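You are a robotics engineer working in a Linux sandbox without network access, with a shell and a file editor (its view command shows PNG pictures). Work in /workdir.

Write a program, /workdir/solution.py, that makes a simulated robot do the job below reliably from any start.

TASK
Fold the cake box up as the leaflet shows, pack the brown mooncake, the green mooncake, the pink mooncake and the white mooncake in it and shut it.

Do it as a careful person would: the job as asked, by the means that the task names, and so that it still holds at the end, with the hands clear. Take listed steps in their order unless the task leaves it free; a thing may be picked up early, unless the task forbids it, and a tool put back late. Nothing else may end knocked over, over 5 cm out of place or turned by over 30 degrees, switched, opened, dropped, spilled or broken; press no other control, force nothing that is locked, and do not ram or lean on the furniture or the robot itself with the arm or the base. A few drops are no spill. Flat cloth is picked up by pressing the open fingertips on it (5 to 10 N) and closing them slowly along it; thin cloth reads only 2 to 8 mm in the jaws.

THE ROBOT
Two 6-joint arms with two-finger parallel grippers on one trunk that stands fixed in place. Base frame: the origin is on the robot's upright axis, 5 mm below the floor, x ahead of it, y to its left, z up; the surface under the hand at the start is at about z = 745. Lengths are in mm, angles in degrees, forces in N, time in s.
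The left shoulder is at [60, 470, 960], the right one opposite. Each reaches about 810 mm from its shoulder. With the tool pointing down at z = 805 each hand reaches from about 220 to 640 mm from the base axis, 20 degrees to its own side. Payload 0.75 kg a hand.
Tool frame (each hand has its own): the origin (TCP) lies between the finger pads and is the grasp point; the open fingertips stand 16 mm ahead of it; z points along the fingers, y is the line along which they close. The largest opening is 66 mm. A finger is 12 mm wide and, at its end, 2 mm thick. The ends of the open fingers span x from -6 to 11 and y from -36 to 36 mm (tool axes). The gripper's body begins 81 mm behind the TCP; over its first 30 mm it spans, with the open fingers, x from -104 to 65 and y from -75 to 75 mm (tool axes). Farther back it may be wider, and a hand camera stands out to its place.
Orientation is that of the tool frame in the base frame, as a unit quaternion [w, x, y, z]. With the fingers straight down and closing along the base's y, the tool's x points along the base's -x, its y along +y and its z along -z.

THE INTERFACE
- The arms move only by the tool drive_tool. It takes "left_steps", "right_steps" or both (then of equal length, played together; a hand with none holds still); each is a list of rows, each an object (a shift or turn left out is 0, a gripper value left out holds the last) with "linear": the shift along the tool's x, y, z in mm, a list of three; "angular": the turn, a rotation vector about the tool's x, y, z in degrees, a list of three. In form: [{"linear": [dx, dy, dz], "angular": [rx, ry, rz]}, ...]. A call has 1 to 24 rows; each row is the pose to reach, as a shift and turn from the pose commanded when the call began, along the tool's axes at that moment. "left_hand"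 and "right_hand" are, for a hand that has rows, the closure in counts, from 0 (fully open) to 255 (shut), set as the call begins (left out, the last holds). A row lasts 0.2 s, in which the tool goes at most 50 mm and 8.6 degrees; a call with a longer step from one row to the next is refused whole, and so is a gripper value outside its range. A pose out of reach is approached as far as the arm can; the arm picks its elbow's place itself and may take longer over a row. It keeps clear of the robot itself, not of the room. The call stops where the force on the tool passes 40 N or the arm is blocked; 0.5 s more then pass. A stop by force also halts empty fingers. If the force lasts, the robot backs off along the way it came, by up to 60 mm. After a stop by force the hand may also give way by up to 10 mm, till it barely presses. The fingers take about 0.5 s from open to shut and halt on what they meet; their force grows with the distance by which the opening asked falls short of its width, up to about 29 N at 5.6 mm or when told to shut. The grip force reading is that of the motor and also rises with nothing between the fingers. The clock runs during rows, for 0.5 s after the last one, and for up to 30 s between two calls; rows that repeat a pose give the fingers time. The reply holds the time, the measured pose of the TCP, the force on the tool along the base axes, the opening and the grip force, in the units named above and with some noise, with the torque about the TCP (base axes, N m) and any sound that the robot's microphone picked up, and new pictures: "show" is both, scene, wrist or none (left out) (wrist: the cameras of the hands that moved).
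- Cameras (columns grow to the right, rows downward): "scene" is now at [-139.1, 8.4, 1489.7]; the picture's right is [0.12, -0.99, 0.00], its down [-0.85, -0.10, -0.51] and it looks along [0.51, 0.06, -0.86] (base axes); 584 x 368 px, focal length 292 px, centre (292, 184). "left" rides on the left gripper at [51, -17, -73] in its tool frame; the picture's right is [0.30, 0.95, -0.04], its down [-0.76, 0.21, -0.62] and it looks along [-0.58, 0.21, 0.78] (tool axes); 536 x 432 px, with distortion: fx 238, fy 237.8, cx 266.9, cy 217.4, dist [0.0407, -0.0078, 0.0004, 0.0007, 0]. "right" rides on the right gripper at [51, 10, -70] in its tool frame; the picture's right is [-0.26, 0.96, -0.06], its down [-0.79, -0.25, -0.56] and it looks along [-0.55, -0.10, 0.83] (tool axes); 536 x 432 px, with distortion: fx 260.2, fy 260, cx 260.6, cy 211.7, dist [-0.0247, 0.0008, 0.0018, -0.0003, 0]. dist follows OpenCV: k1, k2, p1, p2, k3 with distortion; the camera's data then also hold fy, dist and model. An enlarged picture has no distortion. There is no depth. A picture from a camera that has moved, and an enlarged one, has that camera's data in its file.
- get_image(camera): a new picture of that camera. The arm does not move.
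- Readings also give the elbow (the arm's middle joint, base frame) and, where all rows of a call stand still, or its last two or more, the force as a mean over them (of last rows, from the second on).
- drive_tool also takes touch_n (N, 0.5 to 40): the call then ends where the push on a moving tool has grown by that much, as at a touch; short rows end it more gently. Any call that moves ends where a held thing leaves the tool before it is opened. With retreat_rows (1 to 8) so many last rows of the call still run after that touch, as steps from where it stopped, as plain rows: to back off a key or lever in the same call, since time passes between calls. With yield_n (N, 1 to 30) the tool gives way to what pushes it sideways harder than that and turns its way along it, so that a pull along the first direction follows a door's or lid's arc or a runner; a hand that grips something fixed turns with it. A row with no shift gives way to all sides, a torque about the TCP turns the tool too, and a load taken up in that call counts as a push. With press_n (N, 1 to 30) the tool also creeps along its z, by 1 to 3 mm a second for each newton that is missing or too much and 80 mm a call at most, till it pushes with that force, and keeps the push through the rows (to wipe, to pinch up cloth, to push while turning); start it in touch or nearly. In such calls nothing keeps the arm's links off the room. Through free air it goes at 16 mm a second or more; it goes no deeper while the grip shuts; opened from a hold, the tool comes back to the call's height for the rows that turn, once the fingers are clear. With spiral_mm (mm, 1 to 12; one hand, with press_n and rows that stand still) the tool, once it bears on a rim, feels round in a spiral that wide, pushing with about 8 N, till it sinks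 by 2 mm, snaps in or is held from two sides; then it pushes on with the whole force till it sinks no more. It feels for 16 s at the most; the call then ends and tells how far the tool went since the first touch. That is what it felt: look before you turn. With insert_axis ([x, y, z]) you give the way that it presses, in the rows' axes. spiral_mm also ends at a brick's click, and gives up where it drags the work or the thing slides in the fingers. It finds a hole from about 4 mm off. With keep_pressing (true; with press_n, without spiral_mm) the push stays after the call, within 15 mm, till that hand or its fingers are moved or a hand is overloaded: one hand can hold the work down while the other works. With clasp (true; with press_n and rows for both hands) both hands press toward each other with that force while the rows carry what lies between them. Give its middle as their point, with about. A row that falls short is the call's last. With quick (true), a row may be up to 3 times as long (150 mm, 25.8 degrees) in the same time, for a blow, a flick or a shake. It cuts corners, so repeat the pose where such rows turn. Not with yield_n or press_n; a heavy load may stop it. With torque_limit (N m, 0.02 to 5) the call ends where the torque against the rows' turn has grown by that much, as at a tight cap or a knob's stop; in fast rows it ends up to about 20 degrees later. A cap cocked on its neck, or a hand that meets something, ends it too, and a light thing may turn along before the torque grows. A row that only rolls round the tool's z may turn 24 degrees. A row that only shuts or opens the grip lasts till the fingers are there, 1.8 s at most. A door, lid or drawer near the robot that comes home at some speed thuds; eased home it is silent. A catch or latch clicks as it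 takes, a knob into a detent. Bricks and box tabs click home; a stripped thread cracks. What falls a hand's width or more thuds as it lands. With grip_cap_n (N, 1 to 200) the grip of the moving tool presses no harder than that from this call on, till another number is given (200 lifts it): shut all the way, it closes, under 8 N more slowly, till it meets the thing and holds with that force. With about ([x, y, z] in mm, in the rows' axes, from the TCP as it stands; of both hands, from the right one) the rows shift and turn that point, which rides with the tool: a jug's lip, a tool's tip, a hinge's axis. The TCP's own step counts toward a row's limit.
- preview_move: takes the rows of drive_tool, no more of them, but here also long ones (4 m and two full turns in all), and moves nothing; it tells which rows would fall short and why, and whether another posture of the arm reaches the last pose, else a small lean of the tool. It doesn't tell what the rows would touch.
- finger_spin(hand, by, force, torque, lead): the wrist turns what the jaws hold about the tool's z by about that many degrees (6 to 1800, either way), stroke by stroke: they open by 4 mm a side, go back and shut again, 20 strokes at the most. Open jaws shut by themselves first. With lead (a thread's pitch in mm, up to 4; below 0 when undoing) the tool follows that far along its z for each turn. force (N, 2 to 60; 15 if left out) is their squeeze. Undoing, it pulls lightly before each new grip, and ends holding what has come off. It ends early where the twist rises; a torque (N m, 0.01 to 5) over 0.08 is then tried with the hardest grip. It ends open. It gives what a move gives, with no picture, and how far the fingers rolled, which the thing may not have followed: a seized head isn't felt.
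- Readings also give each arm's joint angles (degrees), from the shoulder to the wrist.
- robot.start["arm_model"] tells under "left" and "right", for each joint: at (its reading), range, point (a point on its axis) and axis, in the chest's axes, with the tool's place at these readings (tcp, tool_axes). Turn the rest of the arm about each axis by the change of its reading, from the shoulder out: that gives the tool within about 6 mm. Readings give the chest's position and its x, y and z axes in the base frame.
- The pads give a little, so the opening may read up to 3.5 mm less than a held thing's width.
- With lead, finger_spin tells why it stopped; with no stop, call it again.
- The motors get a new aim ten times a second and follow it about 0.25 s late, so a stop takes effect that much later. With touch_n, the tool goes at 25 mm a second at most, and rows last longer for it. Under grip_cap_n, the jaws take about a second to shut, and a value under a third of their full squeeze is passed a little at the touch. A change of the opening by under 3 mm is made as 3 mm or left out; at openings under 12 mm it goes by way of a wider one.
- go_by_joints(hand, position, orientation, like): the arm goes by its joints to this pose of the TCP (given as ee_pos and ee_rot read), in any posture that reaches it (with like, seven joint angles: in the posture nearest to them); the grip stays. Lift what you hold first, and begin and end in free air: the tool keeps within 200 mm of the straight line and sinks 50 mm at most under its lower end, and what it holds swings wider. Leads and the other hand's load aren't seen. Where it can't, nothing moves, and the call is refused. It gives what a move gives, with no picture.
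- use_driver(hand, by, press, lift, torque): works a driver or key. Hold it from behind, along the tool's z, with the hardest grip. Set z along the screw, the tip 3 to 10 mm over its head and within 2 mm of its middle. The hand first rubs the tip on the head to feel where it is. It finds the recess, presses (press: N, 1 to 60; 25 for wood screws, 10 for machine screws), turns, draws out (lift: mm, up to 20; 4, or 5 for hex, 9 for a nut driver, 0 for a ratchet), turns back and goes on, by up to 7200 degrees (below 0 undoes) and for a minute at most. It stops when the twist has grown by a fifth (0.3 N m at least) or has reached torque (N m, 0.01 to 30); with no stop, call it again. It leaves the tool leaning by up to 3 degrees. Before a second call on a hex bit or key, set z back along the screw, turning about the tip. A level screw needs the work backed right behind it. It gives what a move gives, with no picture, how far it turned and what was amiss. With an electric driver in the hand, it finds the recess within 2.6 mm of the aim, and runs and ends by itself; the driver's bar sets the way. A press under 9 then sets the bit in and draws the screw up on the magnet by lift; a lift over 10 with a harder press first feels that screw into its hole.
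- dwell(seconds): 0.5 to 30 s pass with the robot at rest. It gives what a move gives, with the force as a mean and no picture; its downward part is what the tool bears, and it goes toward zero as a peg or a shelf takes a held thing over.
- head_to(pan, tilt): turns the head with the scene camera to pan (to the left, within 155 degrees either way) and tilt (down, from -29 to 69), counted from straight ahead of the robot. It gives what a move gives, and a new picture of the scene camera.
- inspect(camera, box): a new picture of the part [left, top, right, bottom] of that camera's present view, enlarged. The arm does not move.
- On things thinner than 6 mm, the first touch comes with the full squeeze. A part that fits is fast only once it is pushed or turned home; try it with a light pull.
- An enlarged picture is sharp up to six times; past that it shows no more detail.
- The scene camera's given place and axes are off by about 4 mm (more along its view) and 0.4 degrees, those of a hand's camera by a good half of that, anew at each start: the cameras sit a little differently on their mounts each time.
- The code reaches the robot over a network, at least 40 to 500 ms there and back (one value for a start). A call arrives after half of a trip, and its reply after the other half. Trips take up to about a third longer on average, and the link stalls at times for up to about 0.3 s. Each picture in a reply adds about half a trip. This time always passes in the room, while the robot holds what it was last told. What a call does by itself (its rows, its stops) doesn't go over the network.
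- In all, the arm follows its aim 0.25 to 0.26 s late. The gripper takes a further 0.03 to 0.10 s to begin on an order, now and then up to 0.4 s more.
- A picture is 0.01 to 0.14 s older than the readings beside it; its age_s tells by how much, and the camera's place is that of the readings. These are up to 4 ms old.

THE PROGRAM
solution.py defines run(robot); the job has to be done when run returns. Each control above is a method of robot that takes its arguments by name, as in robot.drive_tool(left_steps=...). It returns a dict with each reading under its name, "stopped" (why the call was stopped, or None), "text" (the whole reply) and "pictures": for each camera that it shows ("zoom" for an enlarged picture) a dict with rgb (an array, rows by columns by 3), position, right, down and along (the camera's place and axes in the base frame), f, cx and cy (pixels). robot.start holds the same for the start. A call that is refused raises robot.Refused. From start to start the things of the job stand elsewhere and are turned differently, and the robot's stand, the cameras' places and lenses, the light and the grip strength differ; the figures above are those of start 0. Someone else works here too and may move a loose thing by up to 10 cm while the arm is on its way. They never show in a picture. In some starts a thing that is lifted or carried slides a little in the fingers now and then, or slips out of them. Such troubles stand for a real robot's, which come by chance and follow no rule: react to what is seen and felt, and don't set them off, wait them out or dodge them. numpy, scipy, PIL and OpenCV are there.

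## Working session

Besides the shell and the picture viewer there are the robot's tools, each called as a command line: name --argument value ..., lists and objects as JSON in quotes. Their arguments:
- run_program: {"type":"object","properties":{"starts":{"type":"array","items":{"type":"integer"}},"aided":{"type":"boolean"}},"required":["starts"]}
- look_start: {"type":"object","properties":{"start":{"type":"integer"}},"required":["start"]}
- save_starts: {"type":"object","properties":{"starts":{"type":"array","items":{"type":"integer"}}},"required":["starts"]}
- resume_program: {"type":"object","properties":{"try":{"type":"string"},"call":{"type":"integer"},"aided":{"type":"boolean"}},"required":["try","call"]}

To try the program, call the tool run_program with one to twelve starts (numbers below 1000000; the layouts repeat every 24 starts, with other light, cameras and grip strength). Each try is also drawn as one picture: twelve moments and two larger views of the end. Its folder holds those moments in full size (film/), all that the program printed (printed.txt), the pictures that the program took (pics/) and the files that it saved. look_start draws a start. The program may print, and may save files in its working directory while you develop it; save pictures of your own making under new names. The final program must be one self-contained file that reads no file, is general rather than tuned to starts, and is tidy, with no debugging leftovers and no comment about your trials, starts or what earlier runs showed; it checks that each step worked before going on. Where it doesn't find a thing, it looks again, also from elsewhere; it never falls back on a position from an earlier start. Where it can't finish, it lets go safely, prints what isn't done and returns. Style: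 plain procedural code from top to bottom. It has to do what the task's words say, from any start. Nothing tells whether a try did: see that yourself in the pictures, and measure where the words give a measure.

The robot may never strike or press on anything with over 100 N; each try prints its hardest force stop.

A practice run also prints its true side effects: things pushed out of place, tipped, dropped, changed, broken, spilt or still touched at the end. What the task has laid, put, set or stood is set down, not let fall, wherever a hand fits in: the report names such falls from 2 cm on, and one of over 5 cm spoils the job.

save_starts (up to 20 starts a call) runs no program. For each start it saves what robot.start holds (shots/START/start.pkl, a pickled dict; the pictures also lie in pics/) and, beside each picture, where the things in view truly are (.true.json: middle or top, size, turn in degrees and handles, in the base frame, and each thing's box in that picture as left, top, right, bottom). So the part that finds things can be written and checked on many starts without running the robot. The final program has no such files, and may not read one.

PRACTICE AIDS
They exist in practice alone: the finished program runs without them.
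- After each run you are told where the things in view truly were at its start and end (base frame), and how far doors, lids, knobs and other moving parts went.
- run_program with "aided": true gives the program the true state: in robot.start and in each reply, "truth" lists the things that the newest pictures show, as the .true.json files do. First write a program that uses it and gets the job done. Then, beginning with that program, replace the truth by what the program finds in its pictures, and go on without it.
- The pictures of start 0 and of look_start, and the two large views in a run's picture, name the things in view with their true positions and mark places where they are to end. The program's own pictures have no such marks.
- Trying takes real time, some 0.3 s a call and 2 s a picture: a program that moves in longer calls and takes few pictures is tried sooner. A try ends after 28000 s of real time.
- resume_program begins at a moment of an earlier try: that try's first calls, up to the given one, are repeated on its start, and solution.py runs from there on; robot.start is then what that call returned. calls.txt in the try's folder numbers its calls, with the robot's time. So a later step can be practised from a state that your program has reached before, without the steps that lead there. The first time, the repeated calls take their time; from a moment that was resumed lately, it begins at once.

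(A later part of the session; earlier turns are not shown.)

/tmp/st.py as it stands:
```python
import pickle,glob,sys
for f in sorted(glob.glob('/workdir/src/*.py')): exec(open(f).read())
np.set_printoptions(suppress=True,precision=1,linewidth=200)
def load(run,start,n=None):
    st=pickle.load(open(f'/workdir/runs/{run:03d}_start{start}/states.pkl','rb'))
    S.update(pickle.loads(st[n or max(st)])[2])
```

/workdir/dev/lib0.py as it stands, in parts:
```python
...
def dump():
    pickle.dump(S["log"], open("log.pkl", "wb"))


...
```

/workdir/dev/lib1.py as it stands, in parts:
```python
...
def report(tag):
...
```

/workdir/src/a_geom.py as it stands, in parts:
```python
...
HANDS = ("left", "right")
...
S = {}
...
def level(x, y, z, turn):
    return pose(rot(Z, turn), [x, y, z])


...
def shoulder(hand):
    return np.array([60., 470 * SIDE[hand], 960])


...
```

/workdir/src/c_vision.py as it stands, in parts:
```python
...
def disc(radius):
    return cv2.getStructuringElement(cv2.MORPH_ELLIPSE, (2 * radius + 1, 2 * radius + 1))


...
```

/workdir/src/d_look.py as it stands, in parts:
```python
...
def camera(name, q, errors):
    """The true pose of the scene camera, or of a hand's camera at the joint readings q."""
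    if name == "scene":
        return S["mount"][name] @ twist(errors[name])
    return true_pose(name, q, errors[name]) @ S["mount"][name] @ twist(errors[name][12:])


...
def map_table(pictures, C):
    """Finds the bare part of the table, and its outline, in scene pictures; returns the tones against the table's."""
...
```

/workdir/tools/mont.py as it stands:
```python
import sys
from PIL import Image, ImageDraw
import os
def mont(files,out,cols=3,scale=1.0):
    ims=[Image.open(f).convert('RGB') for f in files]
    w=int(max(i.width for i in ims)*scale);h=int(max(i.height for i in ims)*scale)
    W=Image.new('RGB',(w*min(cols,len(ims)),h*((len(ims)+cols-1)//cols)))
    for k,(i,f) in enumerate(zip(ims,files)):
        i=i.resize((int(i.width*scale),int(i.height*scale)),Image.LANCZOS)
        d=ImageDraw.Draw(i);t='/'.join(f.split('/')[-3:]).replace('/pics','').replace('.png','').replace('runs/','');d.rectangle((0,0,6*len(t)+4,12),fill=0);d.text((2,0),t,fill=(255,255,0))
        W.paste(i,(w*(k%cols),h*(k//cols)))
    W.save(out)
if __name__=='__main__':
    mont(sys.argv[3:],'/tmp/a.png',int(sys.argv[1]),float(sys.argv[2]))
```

run_program --starts '[26,36,39,44,45,46,47,56,24]' --aided true

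```text
start 26: the program ran to its end; ended at 1676 s after 868 calls; force stops 0; side effects: none; picture: runs/067_start26/film.png
truly, at the start (base frame, mm): cake box middle [381.0, 364.0, 745.0], turned -17.0 degrees; brown mooncake middle [579.0, 56.0, 758.0], turned -123.0 degrees; cake box inside top [381.0, 366.0, 747.0], turned -17.0 degrees; green mooncake middle [510.0, 165.0, 758.0], turned -58.0 degrees; pink mooncake middle [605.0, -133.0, 758.0], turned 92.0 degrees; white mooncake middle [420.0, 26.0, 758.0], turned 105.0 degrees; cake box front wall middle [351.0, 267.0, 745.0], turned to -0.0 degrees (shut 90.0, open 0.0); cake box right side middle [488.0, 332.0, 745.0], turned to -0.0 degrees (shut 90.0, open 0.0); cake box wall top middle [343.0, 239.0, 745.0], turned to -0.0 degrees (shut 90.0, open 0.0); cake box right front ear middle [459.0, 234.0, 745.0], turned to -0.0 degrees (shut 90.0, open 0.0); cake box inner wall middle [335.0, 212.0, 745.0], turned to -0.0 degrees (shut 90.0, open 0.0); cake box back wall middle [410.0, 462.0, 745.0], turned to -0.0 degrees (shut 90.0, open 0.0); cake box left side middle [274.0, 397.0, 745.0], turned to -0.0 degrees (shut 90.0, open 0.0); cake box left front ear middle [244.0, 299.0, 745.0], turned to -0.0 degrees (shut 90.0, open 0.0); cake box right back ear middle [518.0, 430.0, 745.0], turned to 0.0 degrees (shut 90.0, open 0.0); cake box left back ear middle [303.0, 494.0, 745.0], turned to 0.0 degrees (shut 90.0, open 0.0)
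truly, at the end (base frame, mm): cake box middle [386.0, -13.0, 745.0], turned 0.0 degrees; brown mooncake middle [579.0, 56.0, 758.0], turned -123.0 degrees; cake box inside top [386.0, -11.0, 747.0], turned 0.0 degrees; green mooncake middle [550.0, 145.0, 758.0], turned 123.0 degrees; pink mooncake middle [605.0, -133.0, 758.0], turned 92.0 degrees; white mooncake middle [558.0, -203.0, 758.0], turned 80.0 degrees; cake box right lid wing middle [469.0, 190.0, 765.0], turned to 85.6 degrees (shut 90.0, open 0.0); cake box right back ear middle [445.0, 64.0, 771.0], turned to 83.6 degrees (shut 90.0, open 0.0); cake box lid middle [386.0, 186.0, 745.0], turned to -0.0 degrees (shut 90.0, open 0.0); cake box back wall middle [386.0, 89.0, 745.0], turned to -0.0 degrees (shut 90.0, open 0.0); cake box right side middle [473.0, -13.0, 771.0], turned to 89.0 degrees (shut 90.0, open 0.0); cake box lid flap middle [386.0, 269.0, 764.0], turned to 58.9 degrees (shut 90.0, open 0.0); cake box left back ear middle [328.0, 63.0, 771.0], turned to 83.5 degrees (shut 90.0, open 0.0); cake box left lid wing middle [303.0, 189.0, 765.0], turned to 86.5 degrees (shut 90.0, open 0.0); cake box inner wall middle [387.0, -83.0, 772.0], turned to 94.4 degrees (shut 90.0, open 0.0); cake box wall top middle [387.0, -86.0, 797.0], turned to 84.8 degrees (shut 90.0, open 0.0)
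truly, parts that move: cake box front wall turns from 90 (shut) to 0 (open) degrees: -0 at the start, -3 to 92.4 on the way, 89.5 at the end; cake box right side turns from 90 (shut) to 0 (open) degrees: -0 at the start, -0 to 141.4 on the way, 89 at the end; cake box wall top turns from 90 (shut) to 0 (open) degrees: -0 at the start, -0.1 to 85.8 on the way, 84.8 at the end; cake box right front ear turns from 90 (shut) to 0 (open) degrees: -0 at the start, -14.1 to 147.8 on the way, 89.6 at the end; cake box inner wall turns from 90 (shut) to 0 (open) degrees: -0 at the start, -0 to 122.8 on the way, 94.4 at the end; cake box back wall turns from 90 (shut) to 0 (open) degrees: -0 at the start, -2 to 0.5 on the way, -0 at the end; cake box left side turns from 90 (shut) to 0 (open) degrees: -0 at the start, -0 to 143.9 on the way, 89 at the end; cake box left front ear turns from 90 (shut) to 0 (open) degrees: -0 at the start, -21 to 147.8 on the way, 89.6 at the end
FAILED 868 RuntimeError('a mooncake stays out of reach')

start 36: the program ran to its end; ended at 1610 s after 814 calls; force stops 0; side effects: none; picture: runs/067_start36/film.png
truly, at the start (base frame, mm): cake box middle [416.0, 22.0, 751.0], turned 14.0 degrees; brown mooncake middle [438.0, -201.0, 764.0], turned 20.0 degrees; cake box inside top [416.0, 24.0, 752.0], turned 14.0 degrees; green mooncake middle [343.0, -290.0, 764.0], turned -156.0 degrees; pink mooncake middle [315.0, -201.0, 764.0], turned 108.0 degrees; white mooncake middle [564.0, -297.0, 764.0], turned 137.0 degrees; cake box left side middle [308.0, -5.0, 751.0], turned to 0.0 degrees (shut 90.0, open 0.0); cake box left back ear middle [283.0, 94.0, 751.0], turned to 0.0 degrees (shut 90.0, open 0.0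); cake box back wall middle [391.0, 121.0, 751.0], turned to -0.0 degrees (shut 90.0, open 0.0); cake box left front ear middle [333.0, -105.0, 751.0], turned to -0.0 degrees (shut 90.0, open 0.0); cake box front wall middle [441.0, -77.0, 751.0], turned to -0.0 degrees (shut 90.0, open 0.0); cake box left lid wing middle [268.0, 194.0, 751.0], turned to 0.0 degrees (shut 90.0, open 0.0); cake box lid middle [368.0, 216.0, 751.0], turned to -0.0 degrees (shut 90.0, open 0.0); cake box right side middle [525.0, 50.0, 751.0], turned to -0.0 degrees (shut 90.0, open 0.0); cake box wall top middle [449.0, -105.0, 751.0], turned to -0.0 degrees (shut 90.0, open 0.0); cake box right back ear middle [500.0, 148.0, 751.0], turned to 0.0 degrees (shut 90.0, open 0.0)
truly, at the end (base frame, mm): cake box middle [396.0, -27.0, 751.0], turned 0.0 degrees
truly, parts that move: cake box left side turns from 90 (shut) to 0 (open) degrees: 0 at the start, 0 to 140.6 on the way, 88.9 at the end; cake box left back ear turns from 90 (shut) to 0 (open) degrees: 0 at the start, -12.6 to 148.4 on the way, 91.2 at the end; cake box back wall turns from 90 (shut) to 0 (open) degrees: -0 at the start, -1.9 to 90.5 on the way, 88.3 at the end; cake box left front ear turns from 90 (shut) to 0 (open) degrees: -0 at the start, -12.6 to 147.4 on the way, 89.6 at the end; cake box front wall turns from 90 (shut) to 0 (open) degrees: -0 at the start, -1.7 to 91.3 on the way, 89.5 at the end; cake box left lid wing turns from 90 (shut) to 0 (open) degrees: 0 at the start, 0 to 152.1 on the way, 87.9 at the end; cake box lid turns from 90 (shut) to 0 (open) degrees: -0 at the start, -0.2 to 93 on the way, 93 at the end; cake box right side turns from 90 (shut) to 0 (open) degrees: -0 at the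 start, -0 to 140.8 on the way, 89.4 at the end
done

start 39: the program ran to its end; ended at 1694 s after 856 calls; force stops 0; side effects: none; picture: runs/067_start39/film.png
truly, at the start (base frame, mm): cake box middle [444.0, 25.0, 749.0], turned 21.0 degrees; brown mooncake middle [698.0, -157.0, 761.0], turned 177.0 degrees; cake box inside top [444.0, 26.0, 750.0], turned 21.0 degrees; green mooncake middle [399.0, -168.0, 761.0], turned -173.0 degrees; pink mooncake middle [290.0, -156.0, 761.0], turned -60.0 degrees; white mooncake middle [472.0, -299.0, 761.0], turned 55.0 degrees; cake box left back ear middle [303.0, 79.0, 749.0], turned to 0.0 degrees (shut 90.0, open 0.0); cake box left side middle [340.0, -16.0, 749.0], turned to -0.0 degrees (shut 90.0, open 0.0); cake box back wall middle [407.0, 120.0, 749.0], turned to -0.0 degrees (shut 90.0, open 0.0); cake box left lid wing middle [276.0, 177.0, 749.0], turned to 0.0 degrees (shut 90.0, open 0.0); cake box lid middle [372.0, 211.0, 749.0], turned to 0.0 degrees (shut 90.0, open 0.0); cake box left front ear middle [377.0, -111.0, 749.0], turned to -0.0 degrees (shut 90.0, open 0.0); cake box front wall middle [481.0, -70.0, 749.0], turned to -0.0 degrees (shut 90.0, open 0.0); cake box right back ear middle [511.0, 160.0, 749.0], turned to 0.0 degrees (shut 90.0, open 0.0); cake box right side middle [549.0, 66.0, 749.0], turned to -0.0 degrees (shut 90.0, open 0.0); cake box wall top middle [492.0, -97.0, 749.0], turned to -0.0 degrees (shut 90.0, open 0.0)
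truly, at the end (base frame, mm): cake box middle [386.0, -27.0, 749.0], turned -5.0 degrees
truly, parts that move: cake box left back ear turns from 90 (shut) to 0 (open) degrees: 0 at the start, -13.5 to 148.8 on the way, 89.5 at the end; cake box left side turns from 90 (shut) to 0 (open) degrees: -0 at the start, -0 to 141.1 on the way, 88.9 at the end; cake box back wall turns from 90 (shut) to 0 (open) degrees: -0 at the start, -1.6 to 90.5 on the way, 88.8 at the end; cake box left lid wing turns from 90 (shut) to 0 (open) degrees: 0 at the start, 0 to 157 on the way, 92 at the end; cake box lid turns from 90 (shut) to 0 (open) degrees: 0 at the start, -0.6 to 92.4 on the way, 92.4 at the end; cake box left front ear turns from 90 (shut) to 0 (open) degrees: -0 at the start, -13.5 to 147.9 on the way, 89.6 at the end; cake box front wall turns from 90 (shut) to 0 (open) degrees: -0 at the start, -2.8 to 91.1 on the way, 89.5 at the end; cake box right back ear turns from 90 (shut) to 0 (open) degrees: 0 at the start, -8.3 to 149.3 on the way, 89.5 at the end
done

start 44: the program ran to its end; ended at 1470 s after 778 calls; force stops 0; side effects: none; picture: runs/067_start44/film.png
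truly, at the start (base frame, mm): cake box middle [416.0, 367.0, 735.0], turned 13.0 degrees; brown mooncake middle [439.0, -59.0, 745.0], turned -139.0 degrees; cake box inside top [415.0, 369.0, 736.0], turned 13.0 degrees; green mooncake middle [441.0, -172.0, 745.0], turned -77.0 degrees; pink mooncake middle [417.0, 59.0, 745.0], turned 44.0 degrees; white mooncake middle [554.0, -107.0, 745.0], turned -101.0 degrees; cake box left front ear middle [330.0, 242.0, 735.0], turned to -0.0 degrees (shut 90.0, open 0.0); cake box front wall middle [439.0, 267.0, 735.0], turned to -0.0 degrees (shut 90.0, open 0.0); cake box wall top middle [445.0, 239.0, 735.0], turned to -0.0 degrees (shut 90.0, open 0.0); cake box inner wall middle [451.0, 212.0, 735.0], turned to -0.0 degrees (shut 90.0, open 0.0); cake box left side middle [306.0, 342.0, 735.0], turned to -0.0 degrees (shut 90.0, open 0.0); cake box right front ear middle [548.0, 292.0, 735.0], turned to -0.0 degrees (shut 90.0, open 0.0); cake box right side middle [525.0, 392.0, 735.0], turned to -0.0 degrees (shut 90.0, open 0.0); cake box left back ear middle [284.0, 441.0, 735.0], turned to 0.0 degrees (shut 90.0, open 0.0); cake box back wall middle [393.0, 467.0, 735.0], turned to -0.0 degrees (shut 90.0, open 0.0); cake box right back ear middle [502.0, 491.0, 735.0], turned to 0.0 degrees (shut 90.0, open 0.0)
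truly, at the end (base frame, mm): cake box middle [380.0, -29.0, 735.0], turned -4.0 degrees; cake box inside top [380.0, -27.0, 736.0], turned -4.0 degrees; green mooncake middle [351.0, 12.0, 748.0], turned -108.0 degrees
truly, parts that move: cake box left front ear turns from 90 (shut) to 0 (open) degrees: -0 at the start, -18.7 to 147.9 on the way, 89.6 at the end; cake box front wall turns from 90 (shut) to 0 (open) degrees: -0 at the start, -2.9 to 91.6 on the way, 89.5 at the end; cake box wall top turns from 90 (shut) to 0 (open) degrees: -0 at the start, -0.1 to 82.6 on the way, 82.5 at the end; cake box inner wall turns from 90 (shut) to 0 (open) degrees: -0 at the start, -0 to 124.2 on the way, 96.7 at the end; cake box left side turns from 90 (shut) to 0 (open) degrees: -0 at the start, -0 to 143.1 on the way, 88.9 at the end; cake box right front ear turns from 90 (shut) to 0 (open) degrees: -0 at the start, -20.2 to 148.6 on the way, 89.6 at the end; cake box right side turns from 90 (shut) to 0 (open) degrees: -0 at the start, -0 to 143.6 on the way, 89.4 at the end; cake box left back ear turns from 90 (shut) to 0 (open) degrees: 0 at the start, -18.7 to 148 on the way, 89.5 at the end
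done

start 45: the program ran to its end; ended at 1876 s after 849 calls; force stops 0; side effects: none; picture: runs/067_start45/film.png
truly, at the start (base frame, mm): cake box middle [377.0, 345.0, 734.0], turned -3.0 degrees; brown mooncake middle [471.0, 108.0, 747.0], turned -57.0 degrees; cake box inside top [378.0, 347.0, 736.0], turned -3.0 degrees; green mooncake middle [365.0, 21.0, 747.0], turned 164.0 degrees; pink mooncake middle [293.0, 4.0, 747.0], turned -21.0 degrees; white mooncake middle [530.0, 207.0, 747.0], turned 43.0 degrees; cake box back wall middle [382.0, 447.0, 734.0], turned to -0.0 degrees (shut 90.0, open 0.0); cake box right back ear middle [494.0, 441.0, 734.0], turned to 0.0 degrees (shut 90.0, open 0.0); cake box lid middle [387.0, 544.0, 734.0], turned to 0.0 degrees (shut 90.0, open 0.0); cake box right side middle [490.0, 340.0, 734.0], turned to -0.0 degrees (shut 90.0, open 0.0); cake box left back ear middle [270.0, 452.0, 734.0], turned to 0.0 degrees (shut 90.0, open 0.0); cake box left side middle [265.0, 350.0, 734.0], turned to -0.0 degrees (shut 90.0, open 0.0); cake box right lid wing middle [489.0, 542.0, 734.0], turned to 0.0 degrees (shut 90.0, open 0.0); cake box left lid wing middle [286.0, 552.0, 734.0], turned to 0.0 degrees (shut 90.0, open 0.0); cake box front wall middle [373.0, 243.0, 734.0], turned to -0.0 degrees (shut 90.0, open 0.0); cake box inner wall middle [370.0, 186.0, 734.0], turned to -0.0 degrees (shut 90.0, open 0.0)
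truly, at the end (base frame, mm): cake box middle [413.0, -110.0, 734.0], turned 23.0 degrees; brown mooncake middle [431.0, -60.0, 750.0], turned -118.0 degrees; cake box inside top [412.0, -108.0, 736.0], turned 23.0 degrees; green mooncake middle [369.0, -88.0, 750.0], turned -122.0 degrees; pink mooncake middle [454.0, -117.0, 750.0], turned 49.0 degrees; white mooncake middle [394.0, -143.0, 750.0], turned 78.0 degrees
truly, parts that move: cake box back wall turns from 90 (shut) to 0 (open) degrees: -0 at the start, -1.7 to 91 on the way, 45.3 at the end; cake box right back ear turns from 90 (shut) to 0 (open) degrees: 0 at the start, -14.4 to 147.9 on the way, 85.9 at the end; cake box lid turns from 90 (shut) to 0 (open) degrees: 0 at the start, 0 to 40.7 on the way, 17.8 at the end; cake box right side turns from 90 (shut) to 0 (open) degrees: -0 at the start, -0 to 141.5 on the way, 89.1 at the end; cake box left back ear turns from 90 (shut) to 0 (open) degrees: 0 at the start, -11 to 148.8 on the way, 85.9 at the end; cake box left side turns from 90 (shut) to 0 (open) degrees: -0 at the start, -0 to 139.9 on the way, 89.1 at the end; cake box right lid wing turns from 90 (shut) to 0 (open) degrees: 0 at the start, 0 to 149.7 on the way, 69.4 at the end; cake box left lid wing turns from 90 (shut) to 0 (open) degrees: 0 at the start, 0 to 153.7 on the way, 88.5 at the end
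FAILED 849 RuntimeError("the box doesn't look as it should")

start 46: the program ran to its end; ended at 1699 s after 902 calls; force stops 0; side effects: the hand isn't clear of mooncake white; picture: runs/067_start46/film.png
truly, at the start (base frame, mm): cake box middle [484.0, 246.0, 749.0], turned 2.0 degrees; brown mooncake middle [537.0, -91.0, 761.0], turned 34.0 degrees; cake box inside top [484.0, 248.0, 751.0], turned 2.0 degrees; green mooncake middle [400.0, -31.0, 761.0], turned 15.0 degrees; pink mooncake middle [460.0, 22.0, 761.0], turned -170.0 degrees; white mooncake middle [417.0, -115.0, 761.0], turned -117.0 degrees; cake box left front ear middle [375.0, 141.0, 749.0], turned to -0.0 degrees (shut 90.0, open 0.0); cake box left side middle [372.0, 243.0, 749.0], turned to -0.0 degrees (shut 90.0, open 0.0); cake box front wall middle [487.0, 144.0, 749.0], turned to -0.0 degrees (shut 90.0, open 0.0); cake box wall top middle [488.0, 115.0, 749.0], turned to -0.0 degrees (shut 90.0, open 0.0); cake box inner wall middle [489.0, 87.0, 749.0], turned to -0.0 degrees (shut 90.0, open 0.0); cake box left back ear middle [370.0, 345.0, 749.0], turned to 0.0 degrees (shut 90.0, open 0.0); cake box back wall middle [481.0, 348.0, 749.0], turned to -0.0 degrees (shut 90.0, open 0.0); cake box right front ear middle [599.0, 147.0, 749.0], turned to -0.0 degrees (shut 90.0, open 0.0); cake box right side middle [596.0, 249.0, 749.0], turned to -0.0 degrees (shut 90.0, open 0.0); cake box left lid wing middle [377.0, 446.0, 749.0], turned to 0.0 degrees (shut 90.0, open 0.0)
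truly, at the end (base frame, mm): cake box middle [429.0, -16.0, 749.0], turned -1.0 degrees; brown mooncake middle [628.0, -125.0, 761.0], turned 48.0 degrees; cake box inside top [429.0, -14.0, 751.0], turned -1.0 degrees; green mooncake middle [469.0, -280.0, 761.0], turned -12.0 degrees; pink mooncake middle [601.0, -207.0, 761.0], turned 163.0 degrees; white mooncake middle [611.0, 57.0, 761.0], turned 113.0 degrees; cake box right back ear middle [488.0, 59.0, 774.0], turned to 84.7 degrees (shut 90.0, open 0.0); cake box right lid wing middle [515.0, 185.0, 769.0], turned to 88.4 degrees (shut 90.0, open 0.0); cake box right side middle [515.0, -18.0, 775.0], turned to 91.5 degrees (shut 90.0, open 0.0); cake box back wall middle [431.0, 86.0, 749.0], turned to 0.0 degrees (shut 90.0, open 0.0); cake box lid middle [433.0, 183.0, 749.0], turned to -0.0 degrees (shut 90.0, open 0.0); cake box left back ear middle [372.0, 61.0, 775.0], turned to 83.8 degrees (shut 90.0, open 0.0); cake box inner wall middle [428.0, -86.0, 776.0], turned to 95.9 degrees (shut 90.0, open 0.0); cake box wall top middle [428.0, -90.0, 801.0], turned to 83.2 degrees (shut 90.0, open 0.0); cake box lid flap middle [434.0, 265.0, 768.0], turned to 59.2 degrees (shut 90.0, open 0.0); cake box front wall middle [428.0, -93.0, 775.0], turned to 89.5 degrees (shut 90.0, open 0.0)
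truly, parts that move: cake box left front ear turns from 90 (shut) to 0 (open) degrees: -0 at the start, -38.8 to 147.6 on the way, 89.6 at the end; cake box left side turns from 90 (shut) to 0 (open) degrees: -0 at the start, -0 to 149.5 on the way, 89 at the end; cake box front wall turns from 90 (shut) to 0 (open) degrees: -0 at the start, -2.3 to 92.1 on the way, 89.5 at the end; cake box wall top turns from 90 (shut) to 0 (open) degrees: -0 at the start, -0.1 to 83.7 on the way, 83.2 at the end; cake box inner wall turns from 90 (shut) to 0 (open) degrees: -0 at the start, -0 to 121.8 on the way, 95.9 at the end; cake box left back ear turns from 90 (shut) to 0 (open) degrees: 0 at the start, -38.7 to 148.5 on the way, 83.8 at the end; cake box back wall turns from 90 (shut) to 0 (open) degrees: -0 at the start, -2.3 to 0.6 on the way, 0 at the end; cake box right front ear turns from 90 (shut) to 0 (open) degrees: -0 at the start, -17.9 to 147.6 on the way, 89.6 at the end
FAILED 902 RuntimeError('a mooncake stays out of reach')

start 47: the program ran to its end; ended at 1496 s after 767 calls; force stops 0; side effects: none; picture: runs/067_start47/film.png
truly, at the start (base frame, mm): cake box middle [488.0, 359.0, 735.0], turned 17.0 degrees; brown mooncake middle [404.0, -74.0, 746.0], turned -170.0 degrees; cake box inside top [487.0, 361.0, 736.0], turned 17.0 degrees; green mooncake middle [425.0, -173.0, 746.0], turned 155.0 degrees; pink mooncake middle [386.0, 68.0, 746.0], turned -88.0 degrees; white mooncake middle [509.0, 15.0, 746.0], turned -137.0 degrees; cake box back wall middle [458.0, 457.0, 735.0], turned to -0.0 degrees (shut 90.0, open 0.0); cake box left side middle [380.0, 326.0, 735.0], turned to -0.0 degrees (shut 90.0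, open 0.0); cake box left back ear middle [351.0, 424.0, 735.0], turned to 0.0 degrees (shut 90.0, open 0.0); cake box front wall middle [517.0, 261.0, 735.0], turned to -0.0 degrees (shut 90.0, open 0.0); cake box right side middle [595.0, 392.0, 735.0], turned to -0.0 degrees (shut 90.0, open 0.0); cake box right back ear middle [565.0, 489.0, 735.0], turned to 0.0 degrees (shut 90.0, open 0.0); cake box wall top middle [526.0, 234.0, 735.0], turned to -0.0 degrees (shut 90.0, open 0.0); cake box left front ear middle [410.0, 228.0, 735.0], turned to -0.0 degrees (shut 90.0, open 0.0); cake box lid middle [429.0, 550.0, 735.0], turned to 0.0 degrees (shut 90.0, open 0.0); cake box right front ear middle [625.0, 294.0, 735.0], turned to -0.0 degrees (shut 90.0, open 0.0)
truly, at the end (base frame, mm): cake box middle [378.0, -35.0, 735.0], turned -6.0 degrees
truly, parts that move: cake box back wall turns from 90 (shut) to 0 (open) degrees: -0 at the start, -2.4 to 90.5 on the way, 87.7 at the end; cake box left side turns from 90 (shut) to 0 (open) degrees: -0 at the start, -0 to 143.5 on the way, 88.9 at the end; cake box left back ear turns from 90 (shut) to 0 (open) degrees: 0 at the start, -20 to 148.5 on the way, 90.3 at the end; cake box front wall turns from 90 (shut) to 0 (open) degrees: -0 at the start, -3.7 to 91.9 on the way, 89.5 at the end; cake box right side turns from 90 (shut) to 0 (open) degrees: -0 at the start, -0 to 144 on the way, 89.4 at the end; cake box right back ear turns from 90 (shut) to 0 (open) degrees: 0 at the start, -20.4 to 149 on the way, 90.3 at the end; cake box wall top turns from 90 (shut) to 0 (open) degrees: -0 at the start, -0.1 to 82.6 on the way, 82.5 at the end; cake box left front ear turns from 90 (shut) to 0 (open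) degrees: -0 at the start, -20 to 148 on the way, 89.6 at the end
done

start 56: the program ran to its end; ended at 1684 s after 859 calls; force stops 0; side effects: none; picture: runs/067_start56/film.png
truly, at the start (base frame, mm): cake box middle [490.0, 354.0, 737.0], turned 23.0 degrees; brown mooncake middle [445.0, 134.0, 748.0], turned 106.0 degrees; cake box inside top [489.0, 355.0, 738.0], turned 23.0 degrees; green mooncake middle [389.0, 42.0, 748.0], turned -179.0 degrees; pink mooncake middle [512.0, 0.0, 748.0], turned 134.0 degrees; white mooncake middle [312.0, 213.0, 748.0], turned 155.0 degrees; cake box left back ear middle [347.0, 405.0, 737.0], turned to 0.0 degrees (shut 90.0, open 0.0); cake box left lid wing middle [318.0, 502.0, 737.0], turned to 0.0 degrees (shut 90.0, open 0.0); cake box left side middle [386.0, 311.0, 737.0], turned to -0.0 degrees (shut 90.0, open 0.0); cake box back wall middle [450.0, 448.0, 737.0], turned to -0.0 degrees (shut 90.0, open 0.0); cake box lid middle [413.0, 538.0, 737.0], turned to 0.0 degrees (shut 90.0, open 0.0); cake box lid flap middle [378.0, 623.0, 737.0], turned to 0.0 degrees (shut 90.0, open 0.0); cake box left front ear middle [426.0, 216.0, 737.0], turned to -0.0 degrees (shut 90.0, open 0.0); cake box right lid wing middle [506.0, 580.0, 737.0], turned to 0.0 degrees (shut 90.0, open 0.0); cake box right back ear middle [554.0, 491.0, 737.0], turned to 0.0 degrees (shut 90.0, open 0.0); cake box front wall middle [529.0, 259.0, 737.0], turned to -0.0 degrees (shut 90.0, open 0.0)
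truly, at the end (base frame, mm): cake box middle [385.0, -16.0, 737.0], turned -2.0 degrees; brown mooncake middle [634.0, -49.0, 748.0], turned 150.0 degrees; cake box inside top [385.0, -14.0, 738.0], turned -2.0 degrees; green mooncake middle [389.0, -166.0, 748.0], turned 149.0 degrees; pink mooncake middle [568.0, -1.0, 748.0], turned -169.0 degrees; white mooncake middle [486.0, -155.0, 748.0], turned -118.0 degrees; cake box right side middle [472.0, -19.0, 762.0], turned to 89.1 degrees (shut 90.0, open 0.0); cake box right back ear middle [446.0, 58.0, 763.0], turned to 84.2 degrees (shut 90.0, open 0.0); cake box wall top middle [383.0, -89.0, 788.0], turned to 88.0 degrees (shut 90.0, open 0.0); cake box inner wall middle [383.0, -86.0, 763.0], turned to 91.2 degrees (shut 90.0, open 0.0); cake box front wall middle [382.0, -93.0, 762.0], turned to 89.4 degrees (shut 90.0, open 0.0); cake box back wall middle [389.0, 86.0, 737.0], turned to -0.0 degrees (shut 90.0, open 0.0); cake box right lid wing middle [475.0, 183.0, 756.0], turned to 88.1 degrees (shut 90.0, open 0.0); cake box left back ear middle [329.0, 62.0, 763.0], turned to 84.0 degrees (shut 90.0, open 0.0); cake box left side middle [298.0, -13.0, 762.0], turned to 89.1 degrees (shut 90.0, open 0.0); cake box lid middle [392.0, 183.0, 737.0], turned to 0.0 degrees (shut 90.0, open 0.0)
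truly, parts that move: cake box left back ear turns from 90 (shut) to 0 (open) degrees: 0 at the start, -20.4 to 148.5 on the way, 84 at the end; cake box left lid wing turns from 90 (shut) to 0 (open) degrees: 0 at the start, 0 to 152.2 on the way, 87.2 at the end; cake box left side turns from 90 (shut) to 0 (open) degrees: -0 at the start, -0 to 143.7 on the way, 89.1 at the end; cake box back wall turns from 90 (shut) to 0 (open) degrees: -0 at the start, -2.4 to 0.6 on the way, -0 at the end; cake box lid turns from 90 (shut) to 0 (open) degrees: 0 at the start, 0 to 2 on the way, 0 at the end; cake box lid flap turns from 90 (shut) to 0 (open) degrees: 0 at the start, 0 to 100.3 on the way, 53.8 at the end; cake box left front ear turns from 90 (shut) to 0 (open) degrees: -0 at the start, -20.4 to 147.6 on the way, 89.6 at the end; cake box right lid wing turns from 90 (shut) to 0 (open) degrees: 0 at the start, 0 to 153.3 on the way, 88.1 at the end
FAILED 859 RuntimeError('a mooncake stays out of reach')

start 24: the program ran to its end; ended at 170 s after 79 calls; force stops 0; side effects: none; picture: runs/067_start24/film.png
truly, at the start (base frame, mm): cake box middle [538.0, 267.0, 747.0], turned -20.0 degrees; brown mooncake middle [522.0, -210.0, 759.0], turned -67.0 degrees; cake box inside top [538.0, 269.0, 748.0], turned -20.0 degrees; green mooncake middle [382.0, 49.0, 759.0], turned -173.0 degrees; pink mooncake middle [393.0, -256.0, 759.0], turned -83.0 degrees; white mooncake middle [564.0, 18.0, 759.0], turned 136.0 degrees; cake box left front ear middle [397.0, 210.0, 747.0], turned to -0.0 degrees (shut 90.0, open 0.0); cake box inner wall middle [483.0, 117.0, 747.0], turned to -0.0 degrees (shut 90.0, open 0.0); cake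 box wall top middle [492.0, 144.0, 747.0], turned to -0.0 degrees (shut 90.0, open 0.0); cake box front wall middle [502.0, 171.0, 747.0], turned to -0.0 degrees (shut 90.0, open 0.0); cake box left side middle [432.0, 306.0, 747.0], turned to -0.0 degrees (shut 90.0, open 0.0); cake box left back ear middle [467.0, 401.0, 747.0], turned to 0.0 degrees (shut 90.0, open 0.0); cake box right front ear middle [607.0, 132.0, 747.0], turned to -0.0 degrees (shut 90.0, open 0.0); cake box back wall middle [573.0, 363.0, 747.0], turned to -0.0 degrees (shut 90.0, open 0.0); cake box right side middle [643.0, 229.0, 747.0], turned to -0.0 degrees (shut 90.0, open 0.0)
truly, at the end (base frame, mm): cake box middle [538.0, 267.0, 747.0], turned -20.0 degrees; brown mooncake middle [694.0, -312.0, 759.0], turned -113.0 degrees; cake box inside top [538.0, 269.0, 748.0], turned -20.0 degrees; green mooncake middle [640.0, -184.0, 759.0], turned 165.0 degrees; pink mooncake middle [393.0, -256.0, 759.0], turned -83.0 degrees; white mooncake middle [608.0, -270.0, 759.0], turned 142.0 degrees; cake box left lid wing middle [512.0, 492.0, 747.0], turned to 0.0 degrees (shut 90.0, open 0.0); cake box left back ear middle [467.0, 401.0, 747.0], turned to 0.0 degrees (shut 90.0, open 0.0); cake box left side middle [432.0, 306.0, 747.0], turned to -0.0 degrees (shut 90.0, open 0.0); cake box lid middle [606.0, 454.0, 747.0], turned to 0.0 degrees (shut 90.0, open 0.0); cake box back wall middle [573.0, 363.0, 747.0], turned to -0.0 degrees (shut 90.0, open 0.0); cake box lid flap middle [638.0, 541.0, 747.0], turned to 0.0 degrees (shut 90.0, open 0.0); cake box left front ear middle [397.0, 210.0, 747.0], turned to -0.0 degrees (shut 90.0, open 0.0)
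truly, parts that move: cake box left front ear turns from 90 (shut) to 0 (open) degrees: -0 at the start, -0 to -0 on the way, -0 at the end; cake box inner wall turns from 90 (shut) to 0 (open) degrees: -0 at the start, -0 to -0 on the way, -0 at the end; cake box wall top turns from 90 (shut) to 0 (open) degrees: -0 at the start, -0 to -0 on the way, -0 at the end; cake box front wall turns from 90 (shut) to 0 (open) degrees: -0 at the start, -0 to -0 on the way, -0 at the end; cake box left side turns from 90 (shut) to 0 (open) degrees: -0 at the start, -0 to -0 on the way, -0 at the end; cake box left back ear turns from 90 (shut) to 0 (open) degrees: 0 at the start, 0 to 0 on the way, 0 at the end; cake box right front ear turns from 90 (shut) to 0 (open) degrees: -0 at the start, -0 to -0 on the way, -0 at the end; cake box back wall turns from 90 (shut) to 0 (open) degrees: -0 at the start, -0 to -0 on the way, -0 at the end
FAILED 79 RuntimeError('there is no way to move the pink mooncake')
```

```bash
cd /workdir && for s in 26 46 56 24; do echo "--- $s"; grep -E "^[0-9]+ (S|P|==|K) " runs/067_start$s/report.txt | sed -E 's/\(-?[0-2],-?[0-2]\)//g' | awk '{k=$0; sub(/^[0-9]+ /,"",k); if (k!=p) print; p=k}' | cut -c1-130 | head -24; done
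```

```text
--- 26
32 S brown 581,49(2,-7) green 512,160(2,-5) pink 607,-141(2,-8) white 421,21(1,-5)
32 P left 400,170 middle 385,-20
35 S brown 581,49(2,-7) green 512,160(2,-5) pink 607,-141(2,-8) white 421,21(1,-5)
49 S brown 581,49(2,-7) green 512,160(2,-5) pink 607,-141(2,-8) white 559,-211(1,-8)
63 S brown 581,49(2,-7) pink 607,-141(2,-8) white 559,-211(1,-8) green 599,138(3,-6)
133 == step 1 t284 real 345
282 == step 2 t549 real 761
286 S brown 583,50(4,-6) pink 609,-140(4,-7) white 560,-210(2,-7) green 600,139(4,-5)
372 == step 3 t753 real 1153
375 S brown 583,50(4,-6) pink 609,-140(4,-7) white 560,-210(2,-7) green 600,139(4,-5)
453 == step 4 t908 real 1450
646 == step 5 t1244 real 2055
649 S brown 583,50(4,-6) pink 609,-140(4,-7) white 560,-210(2,-7) green 600,139(4,-5)
663 S pink 609,-140(4,-7) brown 583,50(4,-6) green 570,224(4,-5) white 560,-210(2,-7)
677 S brown 583,50(4,-6) pink 609,-140(4,-7) green 558,138(3,-5) white 560,-210(2,-7)
691 S brown 583,50(4,-6) pink 609,-140(4,-7) green 655,114(4,-6) white 560,-210(2,-7)
705 S brown 583,50(4,-6) pink 609,-140(4,-7) green 553,138(4,-5) white 560,-210(2,-7)
719 S brown 583,50(4,-6) pink 609,-140(4,-7) white 560,-210(2,-7) green 641,112(4,-6)
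733 S brown 583,50(4,-6) pink 609,-140(4,-7) green 557,137(4,-5) white 560,-210(2,-7)
747 S brown 583,50(4,-6) pink 609,-140(4,-7) green 655,114(4,-6) white 560,-210(2,-7)
761 S brown 583,50(4,-6) green 556,136(4,-5) pink 609,-140(4,-7) white 560,-210(2,-7)
775 S brown 583,50(4,-6) pink 609,-140(4,-7) white 560,-210(2,-7) green 656,113(4,-6)
789 S brown 583,50(4,-6) pink 609,-140(4,-7) green 556,138(4,-5) white 560,-210(2,-7)
803 S brown 583,50(4,-6) pink 609,-140(4,-7) white 560,-210(2,-7) green 641,111(5,-6)
--- 46
32 S brown 538,-91 pink 461,22 white 417,-115 green 400,-31
32 P left 423,211 middle 423,-20
35 S brown 538,-91 pink 461,22 white 417,-115 green 400,-31
49 S pink 603,-207 brown 538,-91 white 417,-115 green 400,-31
63 S brown 630,-125 pink 603,-207 white 417,-115 green 400,-31
77 S brown 630,-125 pink 603,-207 green 698,-227(3,-1) white 417,-115
92 K 692 0.26@678,152
92 S brown 630,-125 pink 603,-207 green 698,-227(3,-1) white 678,152
153 == step 1 t324 real 390
296 == step 2 t574 real 770
300 K 692 0.27@678,153
300 S brown 630,-125 pink 603,-207 green 699,-227(4,-1) white 678,153
380 == step 3 t764 real 1134
383 K 692 0.28@678,153
383 S brown 630,-125 pink 603,-207 green 698,-227(3,-1) white 678,153
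463 == step 4 t912 real 1411
659 == step 5 t1248 real 2011
662 K 692 0.27@678,153
662 S brown 630,-125 pink 603,-207 green 698,-227(3,-1) white 678,153
676 K 700 0.52@630,-125 0.51@603,-207 0.45@698,-227 0.31@610,57
676 S brown 630,-125 pink 603,-207 green 698,-227(3,-1) white 610,57
690 K 700 0.53@630,-125 0.51@603,-207 0.49@471,-280 0.30@610,57
690 S brown 630,-125 pink 603,-207 green 471,-280 white 610,57
704 K 692 0.32@595,140
--- 56
35 K 708 0.57@446,134 0.46@312,212 0.32@390,42
35 S brown 446,134 green 390,42 pink 514,0 white 312,212
35 P left 400,170 middle 385,-20
38 K 706 0.57@446,134 0.46@312,212 0.33@390,42
38 S brown 446,134 green 390,42 pink 514,0 white 312,212
52 K 708 0.57@446,134 0.46@312,212 0.32@390,42
52 S brown 446,134 pink 599,-139 green 390,42 white 312,212
66 S brown 446,134 pink 599,-139 green 613,-56 white 312,212
80 S brown 446,134 pink 599,-139 green 613,-56 white 670,138
94 S pink 599,-139 brown 699,224 green 613,-56 white 670,138
180 == step 1 t376 real 447
309 == step 2 t606 real 819
313 S green 613,-56 brown 698,225 pink 598,-139 white 669,138
399 == step 3 t809 real 1193
402 S brown 698,224 green 613,-56 pink 598,-139 white 669,138
472 == step 4 t946 real 1450
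643 == step 5 t1244 real 1974
646 S brown 698,224 green 613,-56 pink 598,-139 white 669,138
660 S brown 570,13 green 613,-56 pink 598,-139 white 669,138
674 S brown 570,13 green 613,-56 pink 598,-139 white 540,101
689 S brown 543,-13* green 613,-56 pink 598,-139 white 540,101
703 S green 390,-166 brown 543,-13* pink 598,-139 white 540,101
705 K 84
710 S brown 636,-49* green 390,-166 pink 598,-139 white 540,101
--- 24
34 S brown 525,-209(3,1) green 382,51 pink 394,-256 white 564,20
34 P left 447,255 middle 447,-20
37 S brown 525,-209(3,1) green 382,51 pink 394,-256 white 564,20
51 S brown 525,-209(3,1) green 382,51 pink 394,-256 white 611,-269(3,1)
65 S brown 525,-209(3,1) pink 394,-256 green 642,-183 white 611,-269(3,1)
79 S pink 394,-256 brown 698,-311(4,1) green 643,-183(3,1) white 611,-269(3,1)
```

```bash
cd /workdir && python3 tools/mont.py 2 1 $(for s in 26 46 56 24; do ls runs/067_start$s/pics/*_scene.png | sed -n 2p; done); ls runs/067_start24/pics | head -5
```

```text
000_left.json
000_left.png
000_right.json
000_right.png
000_scene.json
```

View /tmp/a.png

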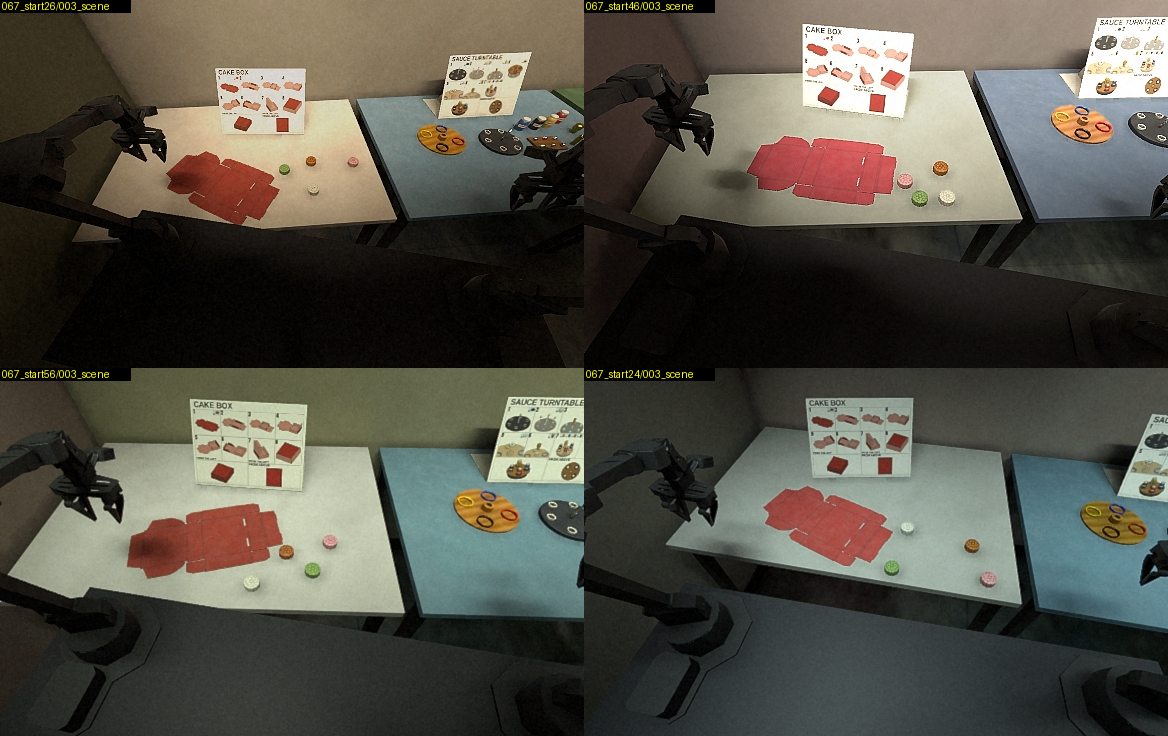

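```bash
cd /workdir && cat >> /tmp/st.py <<'E'
import json
def pic(run,start,n,name='zoom'):
    b=f'/workdir/runs/{run:03d}_start{start}/pics/{n:03d}_{name}'
    d=json.load(open(b+'.json')); d['rgb']=cv2.imread(b+'.png')[...,::-1].copy(); return d
E
cat runs/067_start26/pics/649_zoom.json | head -c 600; echo
cat > /tmp/b1.py <<'E'
exec(open('/tmp/st.py').read())
ims=[]
for s,n,c in ((26,649,646),(46,690,659),(56,674,643)):
    load(67,s,c);C=camera('scene',None,S['errors'])
    tone=map_table([pic(67,s,n-1),pic(67,s,n)],C)
    im=np.uint8(np.clip(np.exp(tone)*170,0,255))[...,::-1].copy()
    im[cv2.Canny(S['bare']*255,50,100)>0]=(0,255,0)
    im[cv2.Canny(cv2.erode(S['bare'],disc(20),borderValue=0)*255,50,100)>0]=(255,0,0)
    for h in HANDS: cv2.circle(im,(-45,int((shoulder(h)[1]+560)/2)),349,(0,255,255))
    ims.append(np.rot90(im)[:,::-1])
cv2.imwrite('/tmp/a.png',np.vstack(ims))
E
python3 /tmp/b1.py
```

```text
cat: runs/067_start26/pics/649_zoom.json: No such file or directory
Traceback (most recent call last):
  File "/tmp/b1.py", line 5, in <module>
    tone=map_table([pic(67,s,n-1),pic(67,s,n)],C)
                    ~~~^^^^^^^^^^
  File "<string>", line 10, in pic
FileNotFoundError: [Errno 2] No such file or directory: '/workdir/runs/067_start26/pics/648_zoom.json'
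```

View /tmp/a.png

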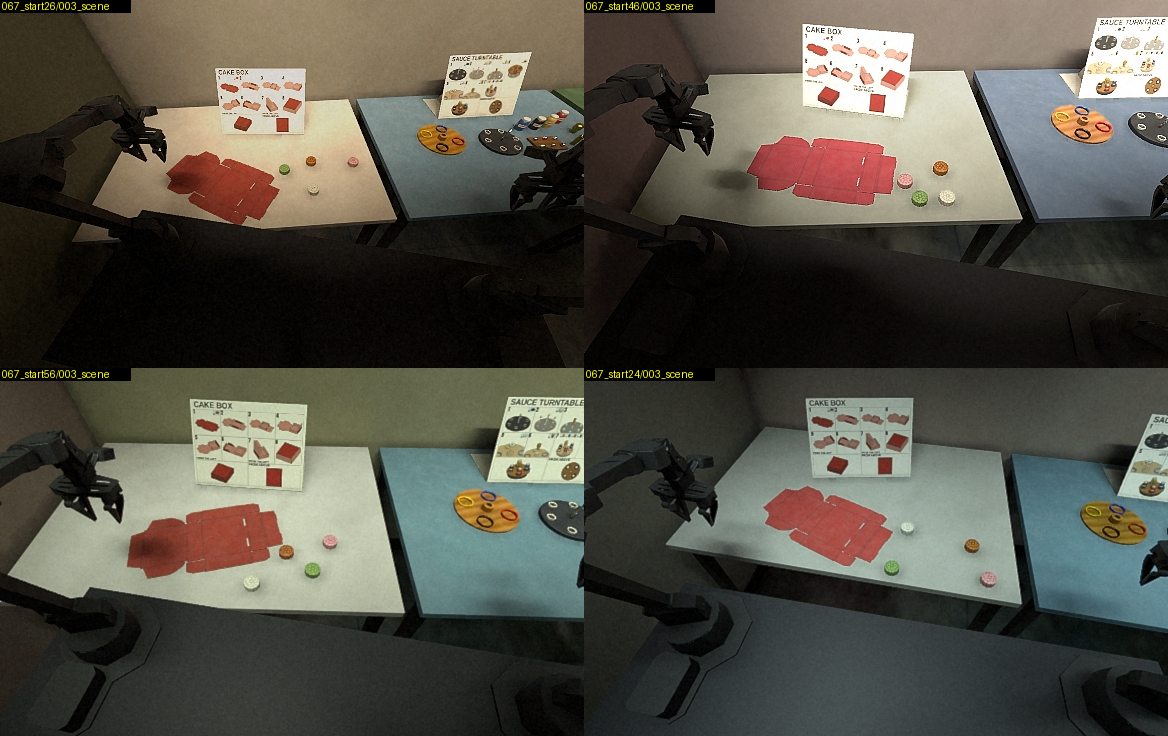

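```bash
cd /workdir && for s in 26 46 56 24; do ls runs/067_start$s/pics | grep zoom.png | sed 's/_zoom.png//' | tr '\n' ' '; echo; ls runs/067_start$s/pics | wc -l;  grep -E "^[0-9]+ S " runs/067_start$s/report.txt | cut -d' ' -f1 | tr '\n' ' '; echo; echo; done; cat runs/067_start24/pics/079_zoom.json | tr -d ' \n' | head -c 500
```

```text
004 040 041 043 044 045 046 047 063 064 065 080 081 082 094 114 134 135 164 197 219 244 259 300 325 327 328 329 347 365 380 391 408 419 422 423 424 460 483 505 537 561 576 613 636 651 686 704 705 706 707 720 721 722 734 735 736 748 749 750 763 764 765 777 778 779 792 793 794 806 807 808 820 821 822 835 836 837 849 850 851 863 864 865 878 879 880 892 893 894 906 907 908 921 922 923 
322
32 35 49 63 286 375 649 663 677 691 705 719 733 747 761 775 789 803 817 831 845 859 

004 040 041 043 044 045 046 047 063 064 065 080 081 082 097 098 099 114 115 116 136 155 156 186 218 242 267 282 315 339 341 342 343 355 373 388 399 416 426 430 431 432 446 473 495 515 529 561 585 600 629 653 667 698 717 718 719 720 732 733 734 747 748 749 761 762 763 775 776 777 790 791 792 804 805 806 818 819 820 833 834 835 847 848 849 861 862 863 876 877 878 890 891 892 893 894 895 896 897 898 899 900 901 902 916 917 918 919 920 921 922 923 924 925 926 927 928 940 941 942 954 955 956 
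380
32 35 49 63 77 92 300 383 662 676 690 704 718 732 746 760 774 788 802 816 840 865 879 893 

004 044 045 047 048 049 050 051 067 068 069 084 085 086 102 103 104 118 119 120 132 151 170 188 189 217 257 282 330 354 357 358 359 377 394 409 420 437 448 451 452 453 481 503 526 554 577 592 629 654 684 702 703 704 705 717 718 719 732 733 734 747 748 749 762 763 764 769 770 771 783 784 785 798 799 800 812 813 814 826 827 828 841 842 843 855 856 857 869 870 872 884 885 886 898 899 900 913 914 915 
332
35 38 52 66 80 94 313 402 646 660 674 689 703 710 724 738 752 766 780 794 808 822 836 850 

004 043 044 046 047 048 049 050 066 067 068 083 084 085 100 101 102 
92
34 37 51 65 79 
cat: runs/067_start24/pics/079_zoom.json: No such file or directory
```

```bash
cd /workdir && cat runs/067_start24/pics/102_zoom.json | tr -d ' \n' | head -c 500; sed -i 's/((26,649,646),(46,690,659),(56,674,643))/((26,707,646),(46,749,659),(56,734,643))/' /tmp/b1.py && python3 /tmp/b1.py
```

```text
{"position":[-132.2,13.1,1498.5],"right":[0.1735,-0.9848,0.0],"down":[-0.7757,-0.1366,-0.6161],"along":[0.6068,0.1069,-0.7876],"f":665.5,"cx":119.9,"cy":156.7,"age_s":0.045}
```

View /tmp/a.png

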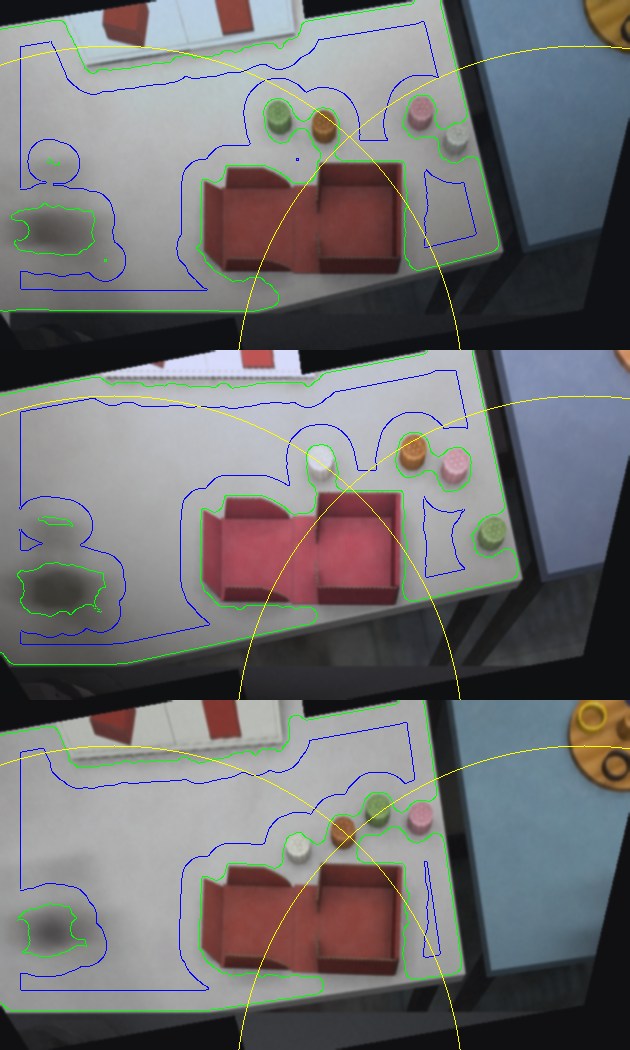

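```bash
cd /workdir && cat > /tmp/lay.py <<'E'
exec(open('/tmp/st.py').read())
import re,os
L={}
for d in sorted(glob.glob('runs/0[4-9]*_start*')):
    s=int(d.split('start')[1])
    if not os.path.exists(d+'/states.pkl') or not os.path.exists(d+'/report.txt'): continue
    rep=open(d+'/report.txt').read()
    m=re.search(r'^\d\d S (.*)$',rep,re.M); b=re.search(r'^\d L .* at (\d+),(-?\d+),(-?\d+)',rep,re.M)
    if not m or not b: continue
    st=pickle.load(open(d+'/states.pkl','rb')); k=pickle.loads(st[min(st)])[2]
    if 'table' not in k: continue
    c={n:np.array([float(x),float(y),k['box'][2,3]+23]) for n,x,y in re.findall(r'(\w+) (\d+),(-?\d+)',m[1])}
    if len(c)==4: L[s%24]=dict(table=k['table'],cakes=c,box=level(float(b[1]),float(b[2]),k['box'][2,3],float(b[3])),errors=k['errors'],src=d)
print(sorted(L)); pickle.dump(L,open('/workdir/dev/layouts.pkl','wb'))
E
python3 /tmp/lay.py; ls shots | tr '\n' ' '; ls shots/3 shots/3/pics 2>/dev/null | tr '\n' ' '
```

```text
[0, 1, 2, 3, 4, 5, 6, 7, 8, 9, 10, 11, 12, 13, 14, 15, 16, 17, 18, 19, 20, 21, 22, 23]
0 1 10 11 12 13 14 15 16 17 18 19 2 20 21 22 23 3 4 5 6 7 8 9 shots/3: pics start.pkl  shots/3/pics: 000_left.json 000_left.png 000_left.true.json 000_right.json 000_right.png 000_right.true.json 000_scene.json 000_scene.png 000_scene.true.json 
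```

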